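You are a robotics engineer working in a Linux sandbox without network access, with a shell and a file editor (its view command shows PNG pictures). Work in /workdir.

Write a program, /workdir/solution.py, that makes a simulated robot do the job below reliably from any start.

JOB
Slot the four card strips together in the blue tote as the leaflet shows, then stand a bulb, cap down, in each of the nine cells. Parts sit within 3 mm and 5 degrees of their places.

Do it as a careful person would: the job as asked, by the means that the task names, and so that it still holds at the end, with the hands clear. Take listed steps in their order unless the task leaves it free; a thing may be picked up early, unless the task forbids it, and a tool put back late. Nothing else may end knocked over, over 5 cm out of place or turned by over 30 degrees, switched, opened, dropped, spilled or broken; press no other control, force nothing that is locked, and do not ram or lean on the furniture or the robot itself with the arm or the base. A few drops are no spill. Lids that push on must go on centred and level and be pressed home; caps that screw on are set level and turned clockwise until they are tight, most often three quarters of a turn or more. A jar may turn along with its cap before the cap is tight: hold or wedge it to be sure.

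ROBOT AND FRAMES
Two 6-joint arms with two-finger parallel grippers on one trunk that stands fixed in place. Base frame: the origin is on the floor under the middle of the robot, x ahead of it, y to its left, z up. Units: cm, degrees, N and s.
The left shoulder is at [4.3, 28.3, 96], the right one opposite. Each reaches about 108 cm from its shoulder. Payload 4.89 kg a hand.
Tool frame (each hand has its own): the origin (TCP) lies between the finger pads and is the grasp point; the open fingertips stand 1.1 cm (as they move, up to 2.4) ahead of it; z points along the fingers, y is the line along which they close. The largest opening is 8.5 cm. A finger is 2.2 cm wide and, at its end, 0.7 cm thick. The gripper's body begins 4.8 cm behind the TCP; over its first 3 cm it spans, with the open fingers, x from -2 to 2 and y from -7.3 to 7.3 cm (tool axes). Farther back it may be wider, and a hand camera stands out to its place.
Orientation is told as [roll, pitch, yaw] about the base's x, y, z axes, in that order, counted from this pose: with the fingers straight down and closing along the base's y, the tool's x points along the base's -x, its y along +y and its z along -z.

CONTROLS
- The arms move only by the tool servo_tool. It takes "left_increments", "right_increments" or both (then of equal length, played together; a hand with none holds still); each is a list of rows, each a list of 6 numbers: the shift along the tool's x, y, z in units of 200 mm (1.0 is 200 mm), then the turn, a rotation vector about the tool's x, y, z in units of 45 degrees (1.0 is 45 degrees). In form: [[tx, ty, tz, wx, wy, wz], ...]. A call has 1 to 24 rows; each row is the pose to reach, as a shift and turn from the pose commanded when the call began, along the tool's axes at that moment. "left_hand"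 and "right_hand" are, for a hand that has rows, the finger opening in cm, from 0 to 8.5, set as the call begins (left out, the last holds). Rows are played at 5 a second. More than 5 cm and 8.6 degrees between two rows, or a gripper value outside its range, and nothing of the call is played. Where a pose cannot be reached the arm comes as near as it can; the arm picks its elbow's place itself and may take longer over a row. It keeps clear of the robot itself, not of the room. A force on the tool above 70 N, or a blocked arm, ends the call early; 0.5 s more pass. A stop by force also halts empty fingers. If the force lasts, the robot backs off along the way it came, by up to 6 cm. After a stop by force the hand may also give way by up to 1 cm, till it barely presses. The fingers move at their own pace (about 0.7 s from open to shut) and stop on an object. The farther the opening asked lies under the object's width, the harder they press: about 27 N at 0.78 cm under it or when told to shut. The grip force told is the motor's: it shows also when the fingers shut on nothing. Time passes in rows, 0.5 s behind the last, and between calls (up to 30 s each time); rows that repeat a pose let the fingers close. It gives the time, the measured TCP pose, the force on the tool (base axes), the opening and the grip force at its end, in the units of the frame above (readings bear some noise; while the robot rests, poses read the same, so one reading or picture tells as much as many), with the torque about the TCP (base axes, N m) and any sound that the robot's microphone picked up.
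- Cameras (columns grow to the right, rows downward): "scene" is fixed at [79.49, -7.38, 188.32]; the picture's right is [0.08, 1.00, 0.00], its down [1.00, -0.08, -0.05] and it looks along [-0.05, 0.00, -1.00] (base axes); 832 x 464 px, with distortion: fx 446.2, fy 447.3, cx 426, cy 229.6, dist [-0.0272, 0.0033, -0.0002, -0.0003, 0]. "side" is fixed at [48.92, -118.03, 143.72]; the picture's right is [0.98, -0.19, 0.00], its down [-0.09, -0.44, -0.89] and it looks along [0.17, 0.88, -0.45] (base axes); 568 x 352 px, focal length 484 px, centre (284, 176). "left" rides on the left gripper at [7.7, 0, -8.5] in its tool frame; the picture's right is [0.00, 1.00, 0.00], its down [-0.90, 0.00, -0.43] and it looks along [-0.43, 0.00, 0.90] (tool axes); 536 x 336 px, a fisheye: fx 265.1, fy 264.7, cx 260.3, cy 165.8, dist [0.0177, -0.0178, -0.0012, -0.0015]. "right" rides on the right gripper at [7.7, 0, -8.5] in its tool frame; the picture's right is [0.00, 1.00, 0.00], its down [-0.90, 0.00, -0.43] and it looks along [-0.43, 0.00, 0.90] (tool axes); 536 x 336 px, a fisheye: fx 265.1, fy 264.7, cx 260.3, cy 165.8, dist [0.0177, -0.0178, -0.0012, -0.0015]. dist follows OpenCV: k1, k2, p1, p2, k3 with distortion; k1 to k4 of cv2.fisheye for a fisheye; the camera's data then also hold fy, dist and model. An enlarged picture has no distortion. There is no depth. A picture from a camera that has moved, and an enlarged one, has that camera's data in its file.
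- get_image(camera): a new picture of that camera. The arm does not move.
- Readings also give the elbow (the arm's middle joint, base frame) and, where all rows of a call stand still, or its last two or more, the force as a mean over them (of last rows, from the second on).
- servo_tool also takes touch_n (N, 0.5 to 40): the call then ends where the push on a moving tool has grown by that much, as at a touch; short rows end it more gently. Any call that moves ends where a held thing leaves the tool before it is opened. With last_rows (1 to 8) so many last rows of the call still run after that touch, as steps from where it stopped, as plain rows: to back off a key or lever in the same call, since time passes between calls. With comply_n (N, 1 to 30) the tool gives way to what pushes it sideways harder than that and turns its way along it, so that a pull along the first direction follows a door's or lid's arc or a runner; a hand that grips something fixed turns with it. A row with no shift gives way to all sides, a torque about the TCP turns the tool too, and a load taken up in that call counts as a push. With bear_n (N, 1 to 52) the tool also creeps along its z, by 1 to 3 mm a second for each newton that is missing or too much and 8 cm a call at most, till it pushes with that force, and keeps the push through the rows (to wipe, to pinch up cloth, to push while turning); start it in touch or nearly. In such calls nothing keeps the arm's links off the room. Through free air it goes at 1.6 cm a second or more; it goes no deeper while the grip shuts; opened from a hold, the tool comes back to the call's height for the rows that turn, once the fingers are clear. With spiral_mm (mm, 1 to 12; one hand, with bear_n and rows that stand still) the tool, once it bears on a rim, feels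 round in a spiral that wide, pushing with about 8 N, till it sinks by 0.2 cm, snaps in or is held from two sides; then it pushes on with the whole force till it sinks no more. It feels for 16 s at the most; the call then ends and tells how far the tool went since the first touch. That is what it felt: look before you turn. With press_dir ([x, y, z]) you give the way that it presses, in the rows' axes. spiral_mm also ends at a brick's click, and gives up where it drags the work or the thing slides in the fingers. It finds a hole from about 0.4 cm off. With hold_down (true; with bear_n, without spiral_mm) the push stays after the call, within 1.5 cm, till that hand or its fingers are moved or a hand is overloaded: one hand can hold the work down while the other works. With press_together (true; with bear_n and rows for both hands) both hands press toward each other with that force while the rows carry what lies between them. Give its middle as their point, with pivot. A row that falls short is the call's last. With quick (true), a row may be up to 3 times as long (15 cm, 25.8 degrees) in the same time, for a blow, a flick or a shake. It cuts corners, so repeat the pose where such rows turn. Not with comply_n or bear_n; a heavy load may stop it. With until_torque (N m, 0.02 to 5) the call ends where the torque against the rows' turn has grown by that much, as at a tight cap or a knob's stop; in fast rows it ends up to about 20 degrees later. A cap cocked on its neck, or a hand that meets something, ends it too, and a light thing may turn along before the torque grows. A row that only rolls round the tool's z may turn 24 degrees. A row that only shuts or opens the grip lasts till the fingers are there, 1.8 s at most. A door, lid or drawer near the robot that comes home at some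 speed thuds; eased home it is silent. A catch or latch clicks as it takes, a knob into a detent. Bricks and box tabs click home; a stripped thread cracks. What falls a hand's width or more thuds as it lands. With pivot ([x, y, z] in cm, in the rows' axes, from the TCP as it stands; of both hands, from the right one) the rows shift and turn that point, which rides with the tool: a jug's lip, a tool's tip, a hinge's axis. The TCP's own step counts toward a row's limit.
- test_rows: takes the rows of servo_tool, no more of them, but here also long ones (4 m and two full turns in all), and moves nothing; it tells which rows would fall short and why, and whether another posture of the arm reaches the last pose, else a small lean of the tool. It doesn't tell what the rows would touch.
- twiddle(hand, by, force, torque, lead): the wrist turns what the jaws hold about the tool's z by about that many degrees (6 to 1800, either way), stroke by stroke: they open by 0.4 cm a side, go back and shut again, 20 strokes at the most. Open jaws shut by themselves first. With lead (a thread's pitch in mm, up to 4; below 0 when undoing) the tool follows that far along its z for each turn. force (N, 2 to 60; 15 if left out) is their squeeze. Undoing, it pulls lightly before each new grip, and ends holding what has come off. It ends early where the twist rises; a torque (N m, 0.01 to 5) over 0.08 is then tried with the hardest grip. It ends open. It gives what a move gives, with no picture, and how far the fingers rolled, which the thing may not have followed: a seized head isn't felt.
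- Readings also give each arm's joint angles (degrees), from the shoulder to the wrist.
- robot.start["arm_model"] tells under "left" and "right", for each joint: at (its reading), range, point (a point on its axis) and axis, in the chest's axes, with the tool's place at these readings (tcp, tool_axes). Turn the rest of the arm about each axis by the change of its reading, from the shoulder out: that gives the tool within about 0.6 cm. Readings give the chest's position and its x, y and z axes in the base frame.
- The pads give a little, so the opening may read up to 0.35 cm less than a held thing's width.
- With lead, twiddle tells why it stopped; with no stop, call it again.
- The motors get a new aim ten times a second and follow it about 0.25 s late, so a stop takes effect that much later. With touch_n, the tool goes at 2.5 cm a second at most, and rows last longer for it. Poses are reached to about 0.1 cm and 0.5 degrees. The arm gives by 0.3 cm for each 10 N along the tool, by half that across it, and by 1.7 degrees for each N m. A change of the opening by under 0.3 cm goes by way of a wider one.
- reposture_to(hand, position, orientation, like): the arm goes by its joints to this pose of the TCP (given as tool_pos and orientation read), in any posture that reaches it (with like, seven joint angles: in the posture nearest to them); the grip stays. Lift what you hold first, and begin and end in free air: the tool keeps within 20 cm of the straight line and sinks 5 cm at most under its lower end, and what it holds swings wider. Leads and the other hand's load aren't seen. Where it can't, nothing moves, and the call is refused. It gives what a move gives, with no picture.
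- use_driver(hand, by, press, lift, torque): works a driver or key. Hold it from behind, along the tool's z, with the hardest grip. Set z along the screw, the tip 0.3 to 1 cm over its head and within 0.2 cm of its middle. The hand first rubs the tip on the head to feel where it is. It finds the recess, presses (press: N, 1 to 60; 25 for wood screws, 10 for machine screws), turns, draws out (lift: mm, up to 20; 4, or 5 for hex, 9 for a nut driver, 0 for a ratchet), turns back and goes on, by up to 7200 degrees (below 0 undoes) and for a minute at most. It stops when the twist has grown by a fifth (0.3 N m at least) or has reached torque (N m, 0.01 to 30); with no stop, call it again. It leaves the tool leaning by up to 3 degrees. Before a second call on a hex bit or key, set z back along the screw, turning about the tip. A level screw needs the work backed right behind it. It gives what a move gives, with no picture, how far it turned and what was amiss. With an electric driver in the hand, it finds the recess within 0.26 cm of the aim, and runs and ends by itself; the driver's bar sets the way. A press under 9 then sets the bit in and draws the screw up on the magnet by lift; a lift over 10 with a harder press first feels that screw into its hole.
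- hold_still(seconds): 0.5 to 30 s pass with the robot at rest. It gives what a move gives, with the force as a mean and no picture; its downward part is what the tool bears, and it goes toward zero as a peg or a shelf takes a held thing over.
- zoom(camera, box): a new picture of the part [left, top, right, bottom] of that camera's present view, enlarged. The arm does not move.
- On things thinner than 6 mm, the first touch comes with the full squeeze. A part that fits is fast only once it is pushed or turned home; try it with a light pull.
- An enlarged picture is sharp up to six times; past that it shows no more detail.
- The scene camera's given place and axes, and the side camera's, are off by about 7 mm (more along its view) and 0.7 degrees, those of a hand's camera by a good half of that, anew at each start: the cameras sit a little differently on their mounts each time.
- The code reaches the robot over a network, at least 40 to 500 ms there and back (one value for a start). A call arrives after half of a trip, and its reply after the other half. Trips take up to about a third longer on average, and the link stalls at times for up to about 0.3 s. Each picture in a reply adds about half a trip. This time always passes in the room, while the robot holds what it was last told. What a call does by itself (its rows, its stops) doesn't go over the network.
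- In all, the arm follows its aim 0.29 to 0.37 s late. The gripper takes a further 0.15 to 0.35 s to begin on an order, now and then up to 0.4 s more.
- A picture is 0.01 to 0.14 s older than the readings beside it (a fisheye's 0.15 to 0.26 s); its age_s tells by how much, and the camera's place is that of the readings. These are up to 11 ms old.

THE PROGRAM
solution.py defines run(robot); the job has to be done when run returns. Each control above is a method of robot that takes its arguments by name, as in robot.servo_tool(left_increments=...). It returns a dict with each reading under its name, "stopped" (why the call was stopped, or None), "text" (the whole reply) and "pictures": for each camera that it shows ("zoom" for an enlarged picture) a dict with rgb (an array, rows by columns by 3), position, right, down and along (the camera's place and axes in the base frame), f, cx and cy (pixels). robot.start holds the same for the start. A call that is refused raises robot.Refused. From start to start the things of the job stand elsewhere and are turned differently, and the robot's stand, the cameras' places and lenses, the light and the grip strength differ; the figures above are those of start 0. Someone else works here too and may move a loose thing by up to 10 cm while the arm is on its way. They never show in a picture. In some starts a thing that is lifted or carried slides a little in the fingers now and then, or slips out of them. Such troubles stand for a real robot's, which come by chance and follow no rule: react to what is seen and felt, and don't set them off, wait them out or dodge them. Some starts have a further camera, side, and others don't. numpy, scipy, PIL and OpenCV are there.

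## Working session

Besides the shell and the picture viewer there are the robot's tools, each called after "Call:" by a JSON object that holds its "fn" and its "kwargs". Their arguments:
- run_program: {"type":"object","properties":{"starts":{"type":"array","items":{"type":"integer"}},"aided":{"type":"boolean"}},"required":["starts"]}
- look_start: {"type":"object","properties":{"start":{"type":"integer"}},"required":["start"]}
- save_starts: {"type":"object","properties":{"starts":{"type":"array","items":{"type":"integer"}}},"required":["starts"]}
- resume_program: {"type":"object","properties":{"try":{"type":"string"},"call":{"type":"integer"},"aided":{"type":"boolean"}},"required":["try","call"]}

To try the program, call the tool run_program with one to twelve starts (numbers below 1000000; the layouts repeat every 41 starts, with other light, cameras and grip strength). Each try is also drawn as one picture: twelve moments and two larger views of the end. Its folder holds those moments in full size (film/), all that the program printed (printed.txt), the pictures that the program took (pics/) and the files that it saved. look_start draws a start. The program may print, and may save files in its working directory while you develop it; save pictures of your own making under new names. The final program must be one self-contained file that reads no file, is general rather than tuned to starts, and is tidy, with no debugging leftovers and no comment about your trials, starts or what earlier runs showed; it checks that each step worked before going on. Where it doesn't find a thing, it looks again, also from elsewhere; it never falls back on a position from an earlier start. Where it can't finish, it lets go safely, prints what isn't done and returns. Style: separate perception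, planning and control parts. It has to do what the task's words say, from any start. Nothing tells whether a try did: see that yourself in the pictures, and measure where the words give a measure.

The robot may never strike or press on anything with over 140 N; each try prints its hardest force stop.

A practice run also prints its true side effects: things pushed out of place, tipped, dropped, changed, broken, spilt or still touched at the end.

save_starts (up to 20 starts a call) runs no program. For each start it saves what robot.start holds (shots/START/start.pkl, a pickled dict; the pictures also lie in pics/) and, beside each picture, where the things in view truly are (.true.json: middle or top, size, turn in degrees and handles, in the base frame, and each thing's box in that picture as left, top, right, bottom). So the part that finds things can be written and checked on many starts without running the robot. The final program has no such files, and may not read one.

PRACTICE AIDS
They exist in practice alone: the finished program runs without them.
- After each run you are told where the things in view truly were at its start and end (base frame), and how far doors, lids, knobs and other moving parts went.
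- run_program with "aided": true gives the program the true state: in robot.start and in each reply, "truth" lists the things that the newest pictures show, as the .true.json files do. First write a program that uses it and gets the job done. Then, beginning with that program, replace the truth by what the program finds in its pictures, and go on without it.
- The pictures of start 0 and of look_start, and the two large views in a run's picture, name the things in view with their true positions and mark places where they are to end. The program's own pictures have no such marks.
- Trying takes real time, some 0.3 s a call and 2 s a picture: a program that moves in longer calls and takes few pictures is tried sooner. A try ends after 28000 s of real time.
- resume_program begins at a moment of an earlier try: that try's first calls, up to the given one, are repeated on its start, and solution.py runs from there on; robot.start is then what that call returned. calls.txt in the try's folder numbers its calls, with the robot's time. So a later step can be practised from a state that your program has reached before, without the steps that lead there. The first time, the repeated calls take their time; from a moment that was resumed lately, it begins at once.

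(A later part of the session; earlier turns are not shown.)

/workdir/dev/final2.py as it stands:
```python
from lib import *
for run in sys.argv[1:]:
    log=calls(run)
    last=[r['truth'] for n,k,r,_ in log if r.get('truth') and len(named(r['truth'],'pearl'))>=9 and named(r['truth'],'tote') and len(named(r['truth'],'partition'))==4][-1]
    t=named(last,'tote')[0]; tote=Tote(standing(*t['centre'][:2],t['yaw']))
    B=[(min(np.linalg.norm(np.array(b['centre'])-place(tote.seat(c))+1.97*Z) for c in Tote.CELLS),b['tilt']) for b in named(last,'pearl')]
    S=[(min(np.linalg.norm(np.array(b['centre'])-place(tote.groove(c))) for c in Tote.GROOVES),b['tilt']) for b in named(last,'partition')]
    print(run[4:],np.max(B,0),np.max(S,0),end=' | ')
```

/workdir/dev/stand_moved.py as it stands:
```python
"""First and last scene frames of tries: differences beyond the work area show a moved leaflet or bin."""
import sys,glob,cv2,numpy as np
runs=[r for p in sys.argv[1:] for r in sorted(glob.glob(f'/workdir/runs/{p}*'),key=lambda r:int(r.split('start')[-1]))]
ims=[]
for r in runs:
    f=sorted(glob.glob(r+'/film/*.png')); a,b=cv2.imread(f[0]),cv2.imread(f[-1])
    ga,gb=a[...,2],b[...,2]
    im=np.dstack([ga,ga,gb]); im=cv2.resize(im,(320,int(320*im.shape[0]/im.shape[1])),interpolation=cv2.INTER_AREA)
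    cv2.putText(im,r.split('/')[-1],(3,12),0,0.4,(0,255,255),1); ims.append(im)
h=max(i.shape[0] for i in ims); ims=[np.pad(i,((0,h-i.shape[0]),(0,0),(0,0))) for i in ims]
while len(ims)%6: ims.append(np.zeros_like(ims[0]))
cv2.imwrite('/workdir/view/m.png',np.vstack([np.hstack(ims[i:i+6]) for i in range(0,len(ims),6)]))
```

Call:
{"fn": "run_program", "kwargs": {"starts": [118,119,120,121,122,123,124,125,126,127,128,129], "aided": true}}

```text
start 118: the program ran to its end; ended at 1012 s after 447 calls; force stops 0; side effects: none; picture: runs/024_start118/film.png
truly, at the start (base frame, cm): divider tote middle [74.4, 5.1, 76.8], turned -85.0 degrees; white partition strip middle [76.2, 40.0, 78.1], turned -32.0 degrees; brown partition strip middle [73.5, 35.8, 78.1], turned -32.0 degrees; white partition strip middle [70.9, 31.5, 78.1], turned -32.0 degrees; brown partition strip middle [68.2, 27.3, 78.1], turned -32.0 degrees; pearl bulb middle [57.2, 11.9, 78.4], turned -12.0 degrees; pearl bulb middle [88.9, -26.3, 76.0], turned -90.0 degrees; pearl bulb middle [56.6, -12.0, 78.4], turned 17.0 degrees; pearl bulb middle [81.9, -44.4, 78.4], turned 3.0 degrees; pearl bulb middle [89.0, -17.7, 76.0], turned 50.0 degrees; pearl bulb middle [76.2, -25.0, 79.0], turned -165.0 degrees; pearl bulb middle [70.6, -12.7, 78.4], turned 170.0 degrees; pearl bulb middle [55.4, -3.5, 78.4], turned 1.0 degrees; pearl bulb middle [56.2, -33.5, 76.0], turned 100.0 degrees; strip holder middle [72.2, 33.7, 75.3], turned -122.0 degrees; bulb carrier middle [72.5, -25.5, 75.4], turned -90.0 degrees
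truly, at the end (base frame, cm): divider tote middle [74.6, 4.7, 76.8], turned -85.0 degrees; white partition strip middle [78.3, 5.2, 77.7], turned -85.0 degrees; brown partition strip middle [74.9, 0.8, 77.7], turned 6.0 degrees; white partition strip middle [70.9, 4.4, 77.7], turned -85.0 degrees; brown partition strip middle [74.3, 8.7, 77.7], turned 5.0 degrees; pearl bulb middle [73.8, 12.6, 78.8], turned -19.0 degrees; pearl bulb middle [67.9, -3.9, 78.8], turned -35.0 degrees; pearl bulb middle [75.4, -3.2, 78.8], turned -120.0 degrees; pearl bulb middle [82.0, 5.4, 78.8], turned -129.0 degrees; pearl bulb middle [67.2, 4.0, 78.8], turned -26.0 degrees; pearl bulb middle [82.7, -2.4, 78.8], turned 33.0 degrees; pearl bulb middle [74.6, 4.7, 78.8], turned -102.0 degrees; pearl bulb middle [66.5, 12.1, 78.8], turned -137.0 degrees; pearl bulb middle [81.2, 13.4, 78.8], turned -77.0 degrees
Done: four strips and nine bulbs are in the tote.
calls 447 t 1012

start 119: the program ran to its end; ended at 733 s after 305 calls; force stops 0; side effects: none; picture: runs/024_start119/film.png
truly, at the start (base frame, cm): divider tote middle [72.9, 17.7, 76.8], turned -89.0 degrees; white partition strip middle [75.7, 52.7, 78.1], turned -8.0 degrees; brown partition strip middle [75.0, 47.8, 78.1], turned -8.0 degrees; white partition strip middle [74.3, 42.8, 78.1], turned -8.0 degrees; brown partition strip middle [73.6, 37.9, 78.1], turned -8.0 degrees; pearl bulb middle [56.0, -24.0, 78.4], turned 164.0 degrees; pearl bulb middle [56.5, 5.9, 78.4], turned -11.0 degrees; pearl bulb middle [73.6, -31.7, 78.4], turned 119.0 degrees; pearl bulb middle [70.4, -4.3, 79.0], turned 86.0 degrees; pearl bulb middle [79.1, -7.3, 79.0], turned 94.0 degrees;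 pearl bulb middle [57.0, -32.9, 78.4], turned -110.0 degrees; pearl bulb middle [58.6, -3.3, 78.4], turned -19.0 degrees; pearl bulb middle [58.1, -12.7, 78.4], turned 85.0 degrees; pearl bulb middle [84.6, -35.0, 78.4], turned 83.0 degrees; bulb carrier middle [73.9, -12.9, 75.4], turned -92.0 degrees; strip holder middle [74.7, 45.3, 75.3], turned -98.0 degrees
truly, at the end (base frame, cm): divider tote middle [73.1, 17.8, 76.8], turned -88.0 degrees; white partition strip middle [76.8, 17.9, 77.7], turned -88.0 degrees; brown partition strip middle [73.2, 13.8, 77.7], turned 2.0 degrees; white partition strip middle [69.4, 17.7, 77.7], turned -88.0 degrees; brown partition strip middle [73.0, 21.8, 77.7], turned 2.0 degrees; pearl bulb middle [65.7, 17.5, 78.8], turned -57.0 degrees; pearl bulb middle [80.7, 10.0, 78.8], turned 29.0 degrees; pearl bulb middle [65.5, 25.6, 78.8], turned -167.0 degrees; pearl bulb middle [72.9, 25.8, 78.8], turned 126.0 degrees; pearl bulb middle [80.2, 25.9, 78.8], turned -127.0 degrees; pearl bulb middle [65.9, 9.6, 78.8], turned 28.0 degrees; pearl bulb middle [73.1, 17.7, 78.8], turned 75.0 degrees; pearl bulb middle [73.3, 9.8, 78.8], turned 9.0 degrees; pearl bulb middle [80.6, 17.9, 78.8], turned -153.0 degrees
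Done: four strips and nine bulbs are in the tote.
calls 305 t 733

start 120: the program ran to its end; ended at 956 s after 349 calls; force stops 0; side effects: none; picture: runs/024_start120/film.png
truly, at the start (base frame, cm): divider tote middle [81.4, 9.9, 76.8], turned -100.0 degrees; white partition strip middle [79.5, 44.4, 78.1], turned 21.0 degrees; brown partition strip middle [81.3, 39.7, 78.1], turned 21.0 degrees; white partition strip middle [83.1, 35.1, 78.1], turned 21.0 degrees; brown partition strip middle [84.8, 30.4, 78.1], turned 21.0 degrees; pearl bulb middle [93.8, -13.4, 78.4], turned -112.0 degrees; pearl bulb middle [74.3, -27.7, 79.0], turned 0.0 degrees; pearl bulb middle [60.9, -22.2, 78.4], turned -143.0 degrees; pearl bulb middle [60.3, 10.5, 78.4], turned 64.0 degrees; pearl bulb middle [61.4, -3.5, 78.4], turned 119.0 degrees; pearl bulb middle [67.7, -39.4, 78.4], turned -122.0 degrees; pearl bulb middle [78.8, -6.8, 76.0], turned -43.0 degrees; pearl bulb middle [96.3, -22.4, 78.4], turned -113.0 degrees; pearl bulb middle [97.7, -32.6, 78.4], turned -166.0 degrees; strip holder middle [82.2, 37.4, 75.3], turned -69.0 degrees; bulb carrier middle [77.5, -20.5, 75.4], turned -90.0 degrees
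truly, at the end (base frame, cm): divider tote middle [81.4, 9.9, 76.8], turned -100.0 degrees; white partition strip middle [85.1, 9.2, 77.7], turned 80.0 degrees; brown partition strip middle [80.7, 6.0, 77.7], turned -10.0 degrees; white partition strip middle [77.7, 10.5, 77.7], turned 80.0 degrees; brown partition strip middle [82.1, 13.9, 77.7], turned -10.0 degrees; pearl bulb middle [82.7, 17.9, 78.8], turned -44.0 degrees; pearl bulb middle [87.3, 0.8, 78.8], turned 124.0 degrees; pearl bulb middle [80.1, 2.1, 78.8], turned -11.0 degrees; pearl bulb middle [75.5, 19.2, 78.8], turned 77.0 degrees; pearl bulb middle [81.5, 10.0, 78.8], turned 133.0 degrees; pearl bulb middle [74.1, 11.3, 78.8], turned -109.0 degrees; pearl bulb middle [72.8, 3.3, 78.8], turned -116.0 degrees; pearl bulb middle [90.0, 16.5, 78.8], turned -145.0 degrees; pearl bulb middle [88.7, 8.7, 78.8], turned -67.0 degrees
Done: four strips and nine bulbs are in the tote.
calls 349 t 956

start 121: the program ran to its end; ended at 818 s after 333 calls; force stops 0; side effects: none; picture: runs/024_start121/film.png
truly, at the start (base frame, cm): divider tote middle [80.2, 0.7, 76.8], turned -102.0 degrees; white partition strip middle [75.8, 35.4, 78.1], turned -28.0 degrees; brown partition strip middle [73.4, 31.0, 78.1], turned -28.0 degrees; white partition strip middle [71.1, 26.6, 78.1], turned -28.0 degrees; brown partition strip middle [68.7, 22.1, 78.1], turned -28.0 degrees; pearl bulb middle [97.9, -39.0, 78.4], turned -145.0 degrees; pearl bulb middle [60.6, -32.8, 78.4], turned -135.0 degrees; pearl bulb middle [74.3, -31.7, 79.0], turned 72.0 degrees; pearl bulb middle [96.1, -23.6, 78.4], turned -170.0 degrees; pearl bulb middle [82.9, -52.8, 78.4], turned -89.0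 degrees; pearl bulb middle [81.8, -31.5, 79.0], turned 176.0 degrees; pearl bulb middle [61.9, -20.4, 78.4], turned 66.0 degrees; pearl bulb middle [83.7, -15.8, 76.0], turned -140.0 degrees; pearl bulb middle [61.7, -43.9, 78.4], turned 57.0 degrees; bulb carrier middle [77.5, -30.5, 75.4], turned -90.0 degrees; strip holder middle [72.3, 28.8, 75.3], turned -118.0 degrees
truly, at the end (base frame, cm): divider tote middle [80.1, 0.6, 76.8], turned -101.0 degrees; white partition strip middle [83.8, -0.2, 77.7], turned -101.0 degrees; brown partition strip middle [79.4, -3.3, 77.7], turned -11.0 degrees; white partition strip middle [76.5, 1.2, 77.7], turned -101.0 degrees; brown partition strip middle [80.9, 4.5, 77.7], turned -11.0 degrees; pearl bulb middle [89.0, 7.1, 78.8], turned -48.0 degrees; pearl bulb middle [72.9, 2.1, 78.8], turned -19.0 degrees; pearl bulb middle [74.5, 10.0, 78.8], turned 138.0 degrees; pearl bulb middle [87.5, -0.8, 78.8], turned -158.0 degrees; pearl bulb middle [81.6, 8.4, 78.8], turned 28.0 degrees; pearl bulb middle [85.8, -8.7, 78.8], turned 122.0 degrees; pearl bulb middle [80.2, 0.6, 78.8], turned 58.0 degrees; pearl bulb middle [71.3, -5.8, 78.8], turned 162.0 degrees; pearl bulb middle [78.6, -7.2, 78.8], turned 84.0 degrees
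Done: four strips and nine bulbs are in the tote.
calls 333 t 818

start 122: the program ran to its end; ended at 968 s after 354 calls; force stops 0; side effects: none; picture: runs/024_start122/film.png
truly, at the start (base frame, cm): divider tote middle [75.0, 0.9, 76.8], turned -109.0 degrees; white partition strip middle [68.2, 37.9, 78.1], turned 2.0 degrees; brown partition strip middle [68.4, 32.9, 78.1], turned 2.0 degrees; white partition strip middle [68.7, 27.9, 78.1], turned 2.0 degrees; brown partition strip middle [68.9, 23.0, 78.1], turned 2.0 degrees; pearl bulb middle [76.2, -28.0, 79.0], turned -7.0 degrees; pearl bulb middle [55.8, -22.6, 78.4], turned -142.0 degrees; pearl bulb middle [66.2, -51.7, 78.4], turned 110.0 degrees; pearl bulb middle [55.3, -11.6, 78.4], turned 81.0 degrees; pearl bulb middle [94.8, -30.2, 78.4], turned 78.0 degrees; pearl bulb middle [88.4, -20.2, 78.4], turned -141.0 degrees; pearl bulb middle [54.6, 3.0, 78.4], turned -10.0 degrees; pearl bulb middle [56.5, -32.6, 78.4], turned 77.0 degrees; pearl bulb middle [62.5, -43.7, 78.4], turned 117.0 degrees; bulb carrier middle [72.5, -30.5, 75.4], turned -90.0 degrees; strip holder middle [68.5, 30.4, 75.3], turned -88.0 degrees
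truly, at the end (base frame, cm): divider tote middle [75.2, 0.9, 76.8], turned -109.0 degrees; white partition strip middle [78.8, -0.3, 77.7], turned -109.0 degrees; brown partition strip middle [73.9, -2.8, 77.7], turned -19.0 degrees; white partition strip middle [71.8, 2.2, 77.7], turned 71.0 degrees; brown partition strip middle [76.6, 4.7, 77.7], turned -19.0 degrees; pearl bulb middle [82.2, -1.4, 78.8], turned 17.0 degrees; pearl bulb middle [72.6, -6.6, 78.8], turned -19.0 degrees; pearl bulb middle [75.2, 1.0, 78.8], turned 129.0 degrees; pearl bulb middle [79.6, -9.1, 78.8], turned 118.0 degrees; pearl bulb middle [84.8, 6.0, 78.8], turned 112.0 degrees; pearl bulb middle [77.8, 8.4, 78.8], turned -122.0 degrees; pearl bulb middle [70.8, 10.8, 78.8], turned 113.0 degrees; pearl bulb middle [65.5, -4.2, 78.8], turned 61.0 degrees; pearl bulb middle [68.1, 3.3, 78.8], turned 111.0 degrees
Setback: the fingers did not get hold.
Done: four strips and nine bulbs are in the tote.
calls 354 t 968

start 123: the program ran to its end; ended at 676 s after 306 calls; force stops 0; side effects: none; picture: runs/024_start123/film.png
truly, at the start (base frame, cm): divider tote middle [78.7, 1.2, 76.8], turned 180.0 degrees; white partition strip middle [71.4, 39.6, 78.1], turned 28.0 degrees; brown partition strip middle [73.8, 35.2, 78.1], turned 28.0 degrees; white partition strip middle [76.2, 30.8, 78.1], turned 28.0 degrees; brown partition strip middle [78.5, 26.4, 78.1], turned 28.0 degrees; pearl bulb middle [91.9, -15.3, 78.4], turned -171.0 degrees; pearl bulb middle [93.8, -24.3, 78.4], turned -66.0 degrees; pearl bulb middle [77.4, -33.5, 79.0], turned 4.0 degrees; pearl bulb middle [61.0, -0.6, 78.4], turned 65.0 degrees; pearl bulb middle [61.5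, -30.8, 78.4], turned -115.0 degrees; pearl bulb middle [94.8, -35.6, 78.4], turned 14.0 degrees; pearl bulb middle [69.5, -17.5, 79.0], turned 132.0 degrees; pearl bulb middle [60.6, -15.8, 78.4], turned 110.0 degrees; pearl bulb middle [80.7, -42.5, 78.4], turned -2.0 degrees; bulb carrier middle [77.5, -25.5, 75.4], turned -90.0 degrees; strip holder middle [75.0, 33.0, 75.3], turned -62.0 degrees
truly, at the end (base frame, cm): divider tote middle [78.9, 1.2, 76.8], turned 180.0 degrees; white partition strip middle [78.9, -2.4, 77.7], turned 0.0 degrees; brown partition strip middle [83.0, 1.2, 77.7], turned 90.0 degrees; white partition strip middle [78.9, 5.0, 77.7], turned 0.0 degrees; brown partition strip middle [75.0, 1.3, 77.7], turned 90.0 degrees; pearl bulb middle [86.9, 8.6, 78.8], turned -169.0 degrees; pearl bulb middle [87.0, 1.2, 78.8], turned 66.0 degrees; pearl bulb middle [79.0, 1.3, 78.8], turned -38.0 degrees; pearl bulb middle [70.9, 8.7, 78.8], turned 172.0 degrees; pearl bulb middle [70.9, -6.1, 78.8], turned -112.0 degrees; pearl bulb middle [79.0, 8.6, 78.8], turned 51.0 degrees; pearl bulb middle [78.9, -6.2, 78.8], turned 99.0 degrees; pearl bulb middle [71.0, 1.3, 78.8], turned -122.0 degrees; pearl bulb middle [86.8, -6.2, 78.8], turned 131.0 degrees
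Done: four strips and nine bulbs are in the tote.
calls 306 t 676

start 124: the program ran to its end; ended at 682 s after 306 calls; force stops 0; side effects: none; picture: runs/024_start124/film.png
truly, at the start (base frame, cm): divider tote middle [75.6, 7.3, 76.8], turned -11.0 degrees; white partition strip middle [75.7, 42.4, 78.1], turned 11.0 degrees; brown partition strip middle [76.7, 37.5, 78.1], turned 11.0 degrees; white partition strip middle [77.6, 32.6, 78.1], turned 11.0 degrees; brown partition strip middle [78.6, 27.7, 78.1], turned 11.0 degrees; pearl bulb middle [100.3, -19.1, 78.4], turned 73.0 degrees; pearl bulb middle [61.4, -32.7, 78.4], turned 119.0 degrees; pearl bulb middle [72.9, -41.9, 78.4], turned -52.0 degrees; pearl bulb middle [61.3, -24.4, 78.4], turned 52.0 degrees; pearl bulb middle [88.9, -11.6, 78.4], turned 93.0 degrees; pearl bulb middle [104.0, -29.4, 78.4], turned 69.0 degrees; pearl bulb middle [82.4, -43.8, 78.4], turned -80.0 degrees; pearl bulb middle [61.2, -12.7, 78.4], turned 20.0 degrees; pearl bulb middle [93.3, -41.5, 78.4], turned 159.0 degrees; bulb carrier middle [77.5, -25.5, 75.4], turned -90.0 degrees; strip holder middle [77.1, 35.1, 75.3], turned -79.0 degrees
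truly, at the end (base frame, cm): divider tote middle [75.7, 7.2, 76.8], turned -11.0 degrees; white partition strip middle [74.9, 3.6, 77.7], turned -12.0 degrees; brown partition strip middle [79.5, 6.4, 77.7], turned -101.0 degrees; white partition strip middle [76.3, 10.9, 77.7], turned -12.0 degrees; brown partition strip middle [71.8, 8.1, 77.7], turned 79.0 degrees; pearl bulb middle [83.6, 5.6, 78.8], turned 89.0 degrees; pearl bulb middle [66.3, 1.5, 78.8], turned -124.0 degrees; pearl bulb middle [75.7, 7.2, 78.8], turned -17.0 degrees; pearl bulb middle [67.8, 8.9, 78.8], turned 49.0 degrees; pearl bulb middle [77.2, 14.5, 78.8], turned 104.0 degrees; pearl bulb middle [85.0, 13.0, 78.8], turned 134.0 degrees; pearl bulb middle [69.4, 16.1, 78.8], turned 126.0 degrees; pearl bulb middle [74.2, -0.1, 78.8], turned 142.0 degrees; pearl bulb middle [82.0, -1.5, 78.8], turned -94.0 degrees
Done: four strips and nine bulbs are in the tote.
calls 306 t 682

start 125: the program ran to its end; ended at 702 s after 311 calls; force stops 0; side effects: none; picture: runs/024_start125/film.png
truly, at the start (base frame, cm): divider tote middle [79.6, 4.8, 76.8], turned -14.0 degrees; white partition strip middle [83.4, 43.9, 78.1], turned -17.0 degrees; brown partition strip middle [81.9, 39.1, 78.1], turned -17.0 degrees; white partition strip middle [80.5, 34.3, 78.1], turned -17.0 degrees; brown partition strip middle [79.1, 29.5, 78.1], turned -17.0 degrees; pearl bulb middle [91.7, -47.3, 78.4], turned 9.0 degrees; pearl bulb middle [98.4, -19.3, 78.4], turned -56.0 degrees; pearl bulb middle [110.7, -27.2, 78.4], turned -86.0 degrees; pearl bulb middle [85.9, -15.7, 79.0], turned 90.0 degrees; pearl bulb middle [82.5, -25.5, 79.0], turned 58.0 degrees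; pearl bulb middle [73.4, -44.9, 78.4], turned -22.0 degrees; pearl bulb middle [65.6, -31.0, 78.4], turned 60.0 degrees; pearl bulb middle [67.3, -20.2, 76.0], turned 96.0 degrees; pearl bulb middle [83.6, -44.1, 78.4], turned 45.0 degrees; bulb carrier middle [82.5, -25.5, 75.4], turned -90.0 degrees; strip holder middle [81.2, 36.7, 75.3], turned -107.0 degrees
truly, at the end (base frame, cm): divider tote middle [79.7, 4.9, 76.8], turned -14.0 degrees; white partition strip middle [78.8, 1.3, 77.7], turned -14.0 degrees; brown partition strip middle [83.6, 4.0, 77.7], turned -104.0 degrees; white partition strip middle [80.7, 8.4, 77.7], turned -14.0 degrees; brown partition strip middle [75.9, 5.8, 77.7], turned -104.0 degrees; pearl bulb middle [81.6, 12.0, 78.8], turned 126.0 degrees; pearl bulb middle [87.5, 2.9, 78.8], turned 1.0 degrees; pearl bulb middle [85.7, -4.3, 78.8], turned 13.0 degrees; pearl bulb middle [73.7, 14.0, 78.8], turned 115.0 degrees; pearl bulb middle [79.7, 4.9, 78.8], turned 31.0 degrees; pearl bulb middle [72.0, 6.7, 78.8], turned -164.0 degrees; pearl bulb middle [70.1, -0.3, 78.8], turned -1.0 degrees; pearl bulb middle [89.2, 10.0, 78.8], turned -12.0 degrees; pearl bulb middle [77.8, -2.3, 78.8], turned -102.0 degrees
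Done: four strips and nine bulbs are in the tote.
calls 311 t 702

start 126: the program ran to its end; ended at 818 s after 347 calls; force stops 0; side effects: none; picture: runs/024_start126/film.png
truly, at the start (base frame, cm): divider tote middle [73.3, 1.1, 76.8], turned 94.0 degrees; white partition strip middle [74.2, 34.7, 78.1], turned 14.0 degrees; brown partition strip middle [75.4, 29.8, 78.1], turned 14.0 degrees; white partition strip middle [76.6, 24.9, 78.1], turned 14.0 degrees; brown partition strip middle [77.8, 20.1, 78.1], turned 14.0 degrees; pearl bulb middle [90.8, -14.7, 78.4], turned -5.0 degrees; pearl bulb middle [78.2, -24.8, 79.0], turned 5.0 degrees; pearl bulb middle [86.6, -25.9, 79.0], turned 133.0 degrees; pearl bulb middle [93.0, -47.2, 78.4], turned 113.0 degrees; pearl bulb middle [95.0, 0.9, 78.4], turned -144.0 degrees; pearl bulb middle [99.7, -35.3, 78.4], turned -71.0 degrees; pearl bulb middle [67.1, -17.3, 78.4], turned 14.0 degrees; pearl bulb middle [66.7, -31.4, 78.4], turned 126.0 degrees; pearl bulb middle [72.2, -46.3, 76.0], turned 6.0 degrees; strip holder middle [76.0, 27.4, 75.3], turned -76.0 degrees; bulb carrier middle [82.5, -30.5, 75.4], turned -90.0 degrees
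truly, at the end (base frame, cm): divider tote middle [73.3, 1.1, 76.8], turned 94.0 degrees; white partition strip middle [77.0, 1.4, 77.7], turned -86.0 degrees; brown partition strip middle [73.6, -2.8, 77.7], turned 4.0 degrees; white partition strip middle [69.6, 0.9, 77.7], turned -86.0 degrees; brown partition strip middle [73.0, 5.2, 77.7], turned 4.0 degrees; pearl bulb middle [81.3, -6.4, 78.8], turned -45.0 degrees; pearl bulb middle [73.9, -6.8, 78.8], turned -80.0 degrees; pearl bulb middle [65.5, 8.6, 78.8], turned -81.0 degrees; pearl bulb middle [73.4, 1.2, 78.8], turned 74.0 degrees; pearl bulb middle [80.8, 1.7, 78.8], turned -103.0 degrees; pearl bulb middle [72.8, 9.1, 78.8], turned -56.0 degrees; pearl bulb middle [65.9, 0.6, 78.8], turned 45.0 degrees; pearl bulb middle [66.5, -7.3, 78.8], turned -143.0 degrees; pearl bulb middle [80.2, 9.7, 78.8], turned 88.0 degrees
Done: four strips and nine bulbs are in the tote.
calls 347 t 818

start 127: the program ran to its end; ended at 756 s after 307 calls; force stops 0; side effects: none; picture: runs/024_start127/film.png
truly, at the start (base frame, cm): divider tote middle [79.6, 15.3, 76.8], turned 0.0 degrees; white partition strip middle [80.6, 53.0, 78.1], turned 13.0 degrees; brown partition strip middle [81.7, 48.2, 78.1], turned 13.0 degrees; white partition strip middle [82.8, 43.3, 78.1], turned 13.0 degrees; brown partition strip middle [83.9, 38.4, 78.1], turned 13.0 degrees; pearl bulb middle [88.3, -2.6, 78.4], turned 99.0 degrees; pearl bulb middle [85.5, -15.5, 79.0], turned -53.0 degrees; pearl bulb middle [97.7, -23.3, 78.4], turned 110.0 degrees; pearl bulb middle [77.5, -7.5, 79.0], turned 21.0 degrees; pearl bulb middle [77.5, -15.5, 79.0], turned 58.0 degrees; pearl bulb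 middle [79.9, -36.5, 78.4], turned 175.0 degrees; pearl bulb middle [61.4, -8.8, 78.4], turned -146.0 degrees; pearl bulb middle [74.7, -28.7, 78.4], turned 18.0 degrees; pearl bulb middle [60.0, -26.3, 78.4], turned 90.0 degrees; bulb carrier middle [77.5, -15.5, 75.4], turned -90.0 degrees
truly, at the end (base frame, cm): divider tote middle [79.6, 15.3, 76.8], turned 0.0 degrees; white partition strip middle [79.7, 11.6, 77.7], turned 0.0 degrees; brown partition strip middle [83.6, 15.4, 77.7], turned -90.0 degrees; white partition strip middle [79.7, 19.0, 77.7], turned 0.0 degrees; brown partition strip middle [75.7, 15.3, 77.7], turned -90.0 degrees; pearl bulb middle [87.6, 22.8, 78.8], turned 112.0 degrees; pearl bulb middle [79.6, 22.6, 78.8], turned -46.0 degrees; pearl bulb middle [87.7, 15.2, 78.8], turned -138.0 degrees; pearl bulb middle [87.7, 7.8, 78.8], turned 13.0 degrees; pearl bulb middle [79.6, 15.3, 78.8], turned -65.0 degrees; pearl bulb middle [71.6, 22.6, 78.8], turned -43.0 degrees; pearl bulb middle [71.7, 15.4, 78.8], turned 87.0 degrees; pearl bulb middle [79.7, 8.0, 78.8], turned 132.0 degrees; pearl bulb middle [71.8, 7.8, 78.8], turned -161.0 degrees
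Done: four strips and nine bulbs are in the tote.
calls 307 t 756

start 128: the program ran to its end; ended at 859 s after 351 calls; force stops 0; side effects: none; picture: runs/024_start128/film.png
truly, at the start (base frame, cm): divider tote middle [74.7, -4.8, 76.8], turned -90.0 degrees; white partition strip middle [66.6, 28.7, 78.1], turned 11.0 degrees; brown partition strip middle [67.5, 23.8, 78.1], turned 11.0 degrees; white partition strip middle [68.5, 18.9, 78.1], turned 11.0 degrees; brown partition strip middle [69.4, 13.9, 78.1], turned 11.0 degrees; pearl bulb middle [93.3, -33.3, 78.4], turned 116.0 degrees; pearl bulb middle [75.9, -34.4, 79.0], turned 115.0 degrees; pearl bulb middle [75.9, -43.9, 79.0], turned -39.0 degrees; pearl bulb middle [56.1, -6.9, 78.4], turned 29.0 degrees; pearl bulb middle [86.4, -54.2, 78.4], turned -139.0 degrees; pearl bulb middle [55.6, -41.0, 78.4], turned 50.0 degrees; pearl bulb middle [80.0, -22.8, 78.4], turned 8.0 degrees; pearl bulb middle [57.8, -19.4, 78.4], turned 101.0 degrees; pearl bulb middle [57.1, -56.3, 78.4], turned 140.0 degrees; bulb carrier middle [72.5, -35.5, 75.4], turned -90.0 degrees; strip holder middle [68.0, 21.3, 75.3], turned -79.0 degrees
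truly, at the end (base frame, cm): divider tote middle [74.8, -4.9, 76.8], turned -90.0 degrees; white partition strip middle [78.4, -4.9, 77.7], turned -90.0 degrees; brown partition strip middle [74.8, -8.8, 77.7], turned 0.0 degrees; white partition strip middle [71.1, -4.9, 77.7], turned -90.0 degrees; brown partition strip middle [74.8, -0.9, 77.7], turned 0.0 degrees; pearl bulb middle [82.1, 3.2, 78.8], turned 72.0 degrees; pearl bulb middle [74.7, 3.2, 78.8], turned 18.0 degrees; pearl bulb middle [82.2, -12.8, 78.8], turned -82.0 degrees; pearl bulb middle [74.8, -4.9, 78.8], turned -14.0 degrees; pearl bulb middle [82.2, -4.9, 78.8], turned -2.0 degrees; pearl bulb middle [67.3, -4.9, 78.8], turned -173.0 degrees; pearl bulb middle [67.4, -12.9, 78.8], turned -69.0 degrees; pearl bulb middle [67.3, 3.1, 78.8], turned -131.0 degrees; pearl bulb middle [74.8, -13.0, 78.8], turned 102.0 degrees
Setback: the thing to be taken is no longer in its place.
Done: four strips and nine bulbs are in the tote.
calls 351 t 858

start 129: the program ran to its end; ended at 826 s after 330 calls; force stops 0; side effects: none; picture: runs/024_start129/film.png
truly, at the start (base frame, cm): divider tote middle [79.0, -4.6, 76.8], turned -7.0 degrees; white partition strip middle [87.9, 30.2, 78.1], turned -11.0 degrees; brown partition strip middle [86.9, 25.3, 78.1], turned -11.0 degrees; white partition strip middle [86.0, 20.4, 78.1], turned -11.0 degrees; brown partition strip middle [85.0, 15.5, 78.1], turned -11.0 degrees; pearl bulb middle [87.0, -28.7, 79.0], turned -35.0 degrees; pearl bulb middle [99.2, -36.0, 78.4], turned 107.0 degrees; pearl bulb middle [84.4, -52.3, 78.4], turned -64.0 degrees; pearl bulb middle [65.6, -27.5, 78.4], turned -5.0 degrees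; pearl bulb middle [96.5, -53.8, 78.4], turned 131.0 degrees; pearl bulb middle [83.8, -38.5, 79.0], turned -82.0 degrees; pearl bulb middle [65.4, -34.7, 78.4], turned -89.0 degrees; pearl bulb middle [77.4, -30.7, 79.0], turned -59.0 degrees; pearl bulb middle [64.6, -44.8, 78.4], turned 13.0 degrees; bulb carrier middle [82.5, -35.5, 75.4], turned -90.0 degrees
truly, at the end (base frame, cm): divider tote middle [79.0, -4.5, 76.8], turned -7.0 degrees; white partition strip middle [78.6, -8.2, 77.7], turned -7.0 degrees; brown partition strip middle [83.0, -5.0, 77.7], turned -97.0 degrees; white partition strip middle [79.4, -0.9, 77.7], turned -7.0 degrees; brown partition strip middle [75.0, -4.1, 77.7], turned -97.0 degrees; pearl bulb middle [79.9, 2.8, 78.8], turned 31.0 degrees; pearl bulb middle [87.9, 1.9, 78.8], turned -173.0 degrees; pearl bulb middle [86.1, -12.9, 78.8], turned -123.0 degrees; pearl bulb middle [78.2, -11.9, 78.8], turned 37.0 degrees; pearl bulb middle [86.8, -5.5, 78.8], turned 153.0 degrees; pearl bulb middle [79.0, -4.5, 78.8], turned -5.0 degrees; pearl bulb middle [71.0, -3.6, 78.8], turned -37.0 degrees; pearl bulb middle [71.9, 3.8, 78.8], turned 3.0 degrees; pearl bulb middle [70.2, -10.9, 78.8], turned 135.0 degrees
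Setback: the thing to be taken is no longer in its place.
Done: four strips and nine bulbs are in the tote.
calls 330 t 826
```

```bash
cd /workdir; python3 dev/stand_moved.py 024; python3 dev/final2.py $(ls runs | grep ^024) | cut -c1-170; grep -h "slow" runs/024*/log.txt | awk '{print $4}' | sort | uniq -c
```

```text
start118 [0.23 0.  ] [0.18 1.  ] | start119 [0.19 0.  ] [0.04 0.  ] | start120 [0.15 2.  ] [0.08 1.  ] | start121 [0.19 0.  ] [0.12 0.  ] | start122 [0.11 0.  ] [0.14 1. 
     27 find_bulbs
     12 find_racked_strips
      4 plan_next_bulb
     42 refit_held
```

View /workdir/view/m.png

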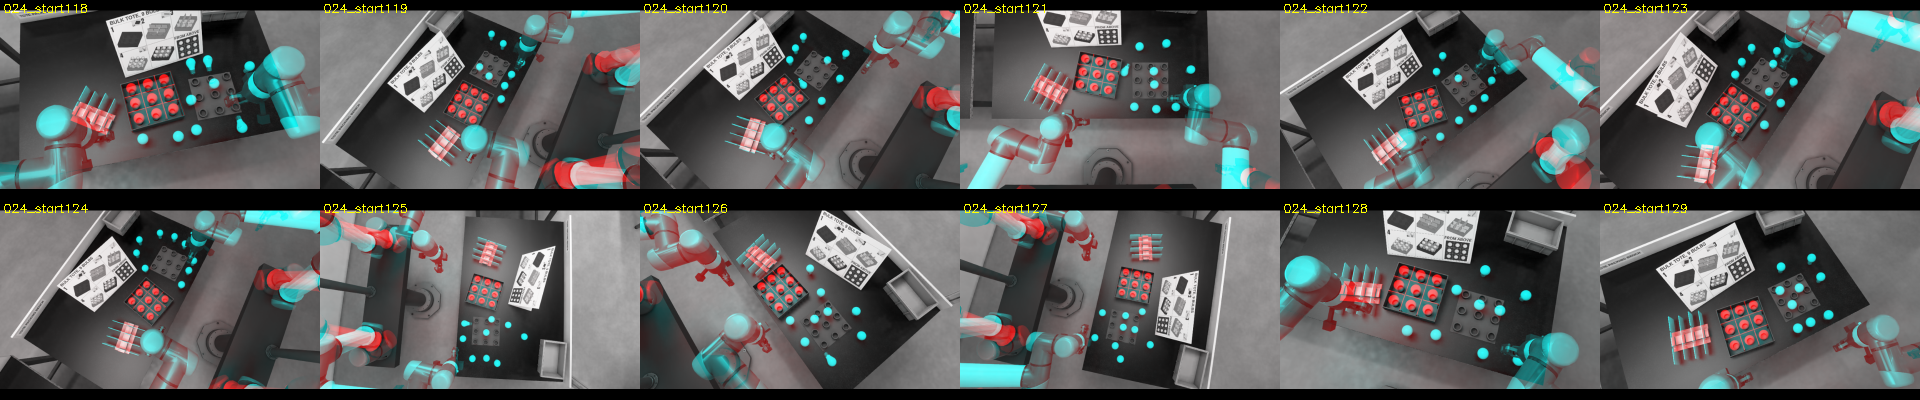

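```bash
cd /workdir; python3 dev/final2.py $(ls runs | grep ^024) | tr '|' '\n' | tr '\n' ' ' | sed 's/ \+/ /g'; cat dev/final2.py | head -20; mkdir -p dev/src_v2; cp src/*.py dev/src_v2/
```

```text
start118 [0.23 0. ] [0.18 1. ] start119 [0.19 0. ] [0.04 0. ] start120 [0.15 2. ] [0.08 1. ] start121 [0.19 0. ] [0.12 0. ] start122 [0.11 0. ] [0.14 1. ] start123 [0.14 2. ] [0.14 0. ] start124 [0.18 3. ] [0.14 0. ] start125 [0.16 0. ] [0.14 0. ] start126 [0.15 0. ] [0.11 0. ] start127 [0.22 0. ] [0.1 0. ] start128 [0.14 0. ] [0.1 0. ] start129 [0.14 0. ] [0.09 0. ] from lib import *
for run in sys.argv[1:]:
    log=calls(run)
    last=[r['truth'] for n,k,r,_ in log if r.get('truth') and len(named(r['truth'],'pearl'))>=9 and named(r['truth'],'tote') and len(named(r['truth'],'partition'))==4][-1]
    t=named(last,'tote')[0]; tote=Tote(standing(*t['centre'][:2],t['yaw']))
    B=[(min(np.linalg.norm(np.array(b['centre'])-place(tote.seat(c))+1.97*Z) for c in Tote.CELLS),b['tilt']) for b in named(last,'pearl')]
    S=[(min(np.linalg.norm(np.array(b['centre'])-place(tote.groove(c))) for c in Tote.GROOVES),b['tilt']) for b in named(last,'partition')]
    print(run[4:],np.max(B,0),np.max(S,0),end=' | ')
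```

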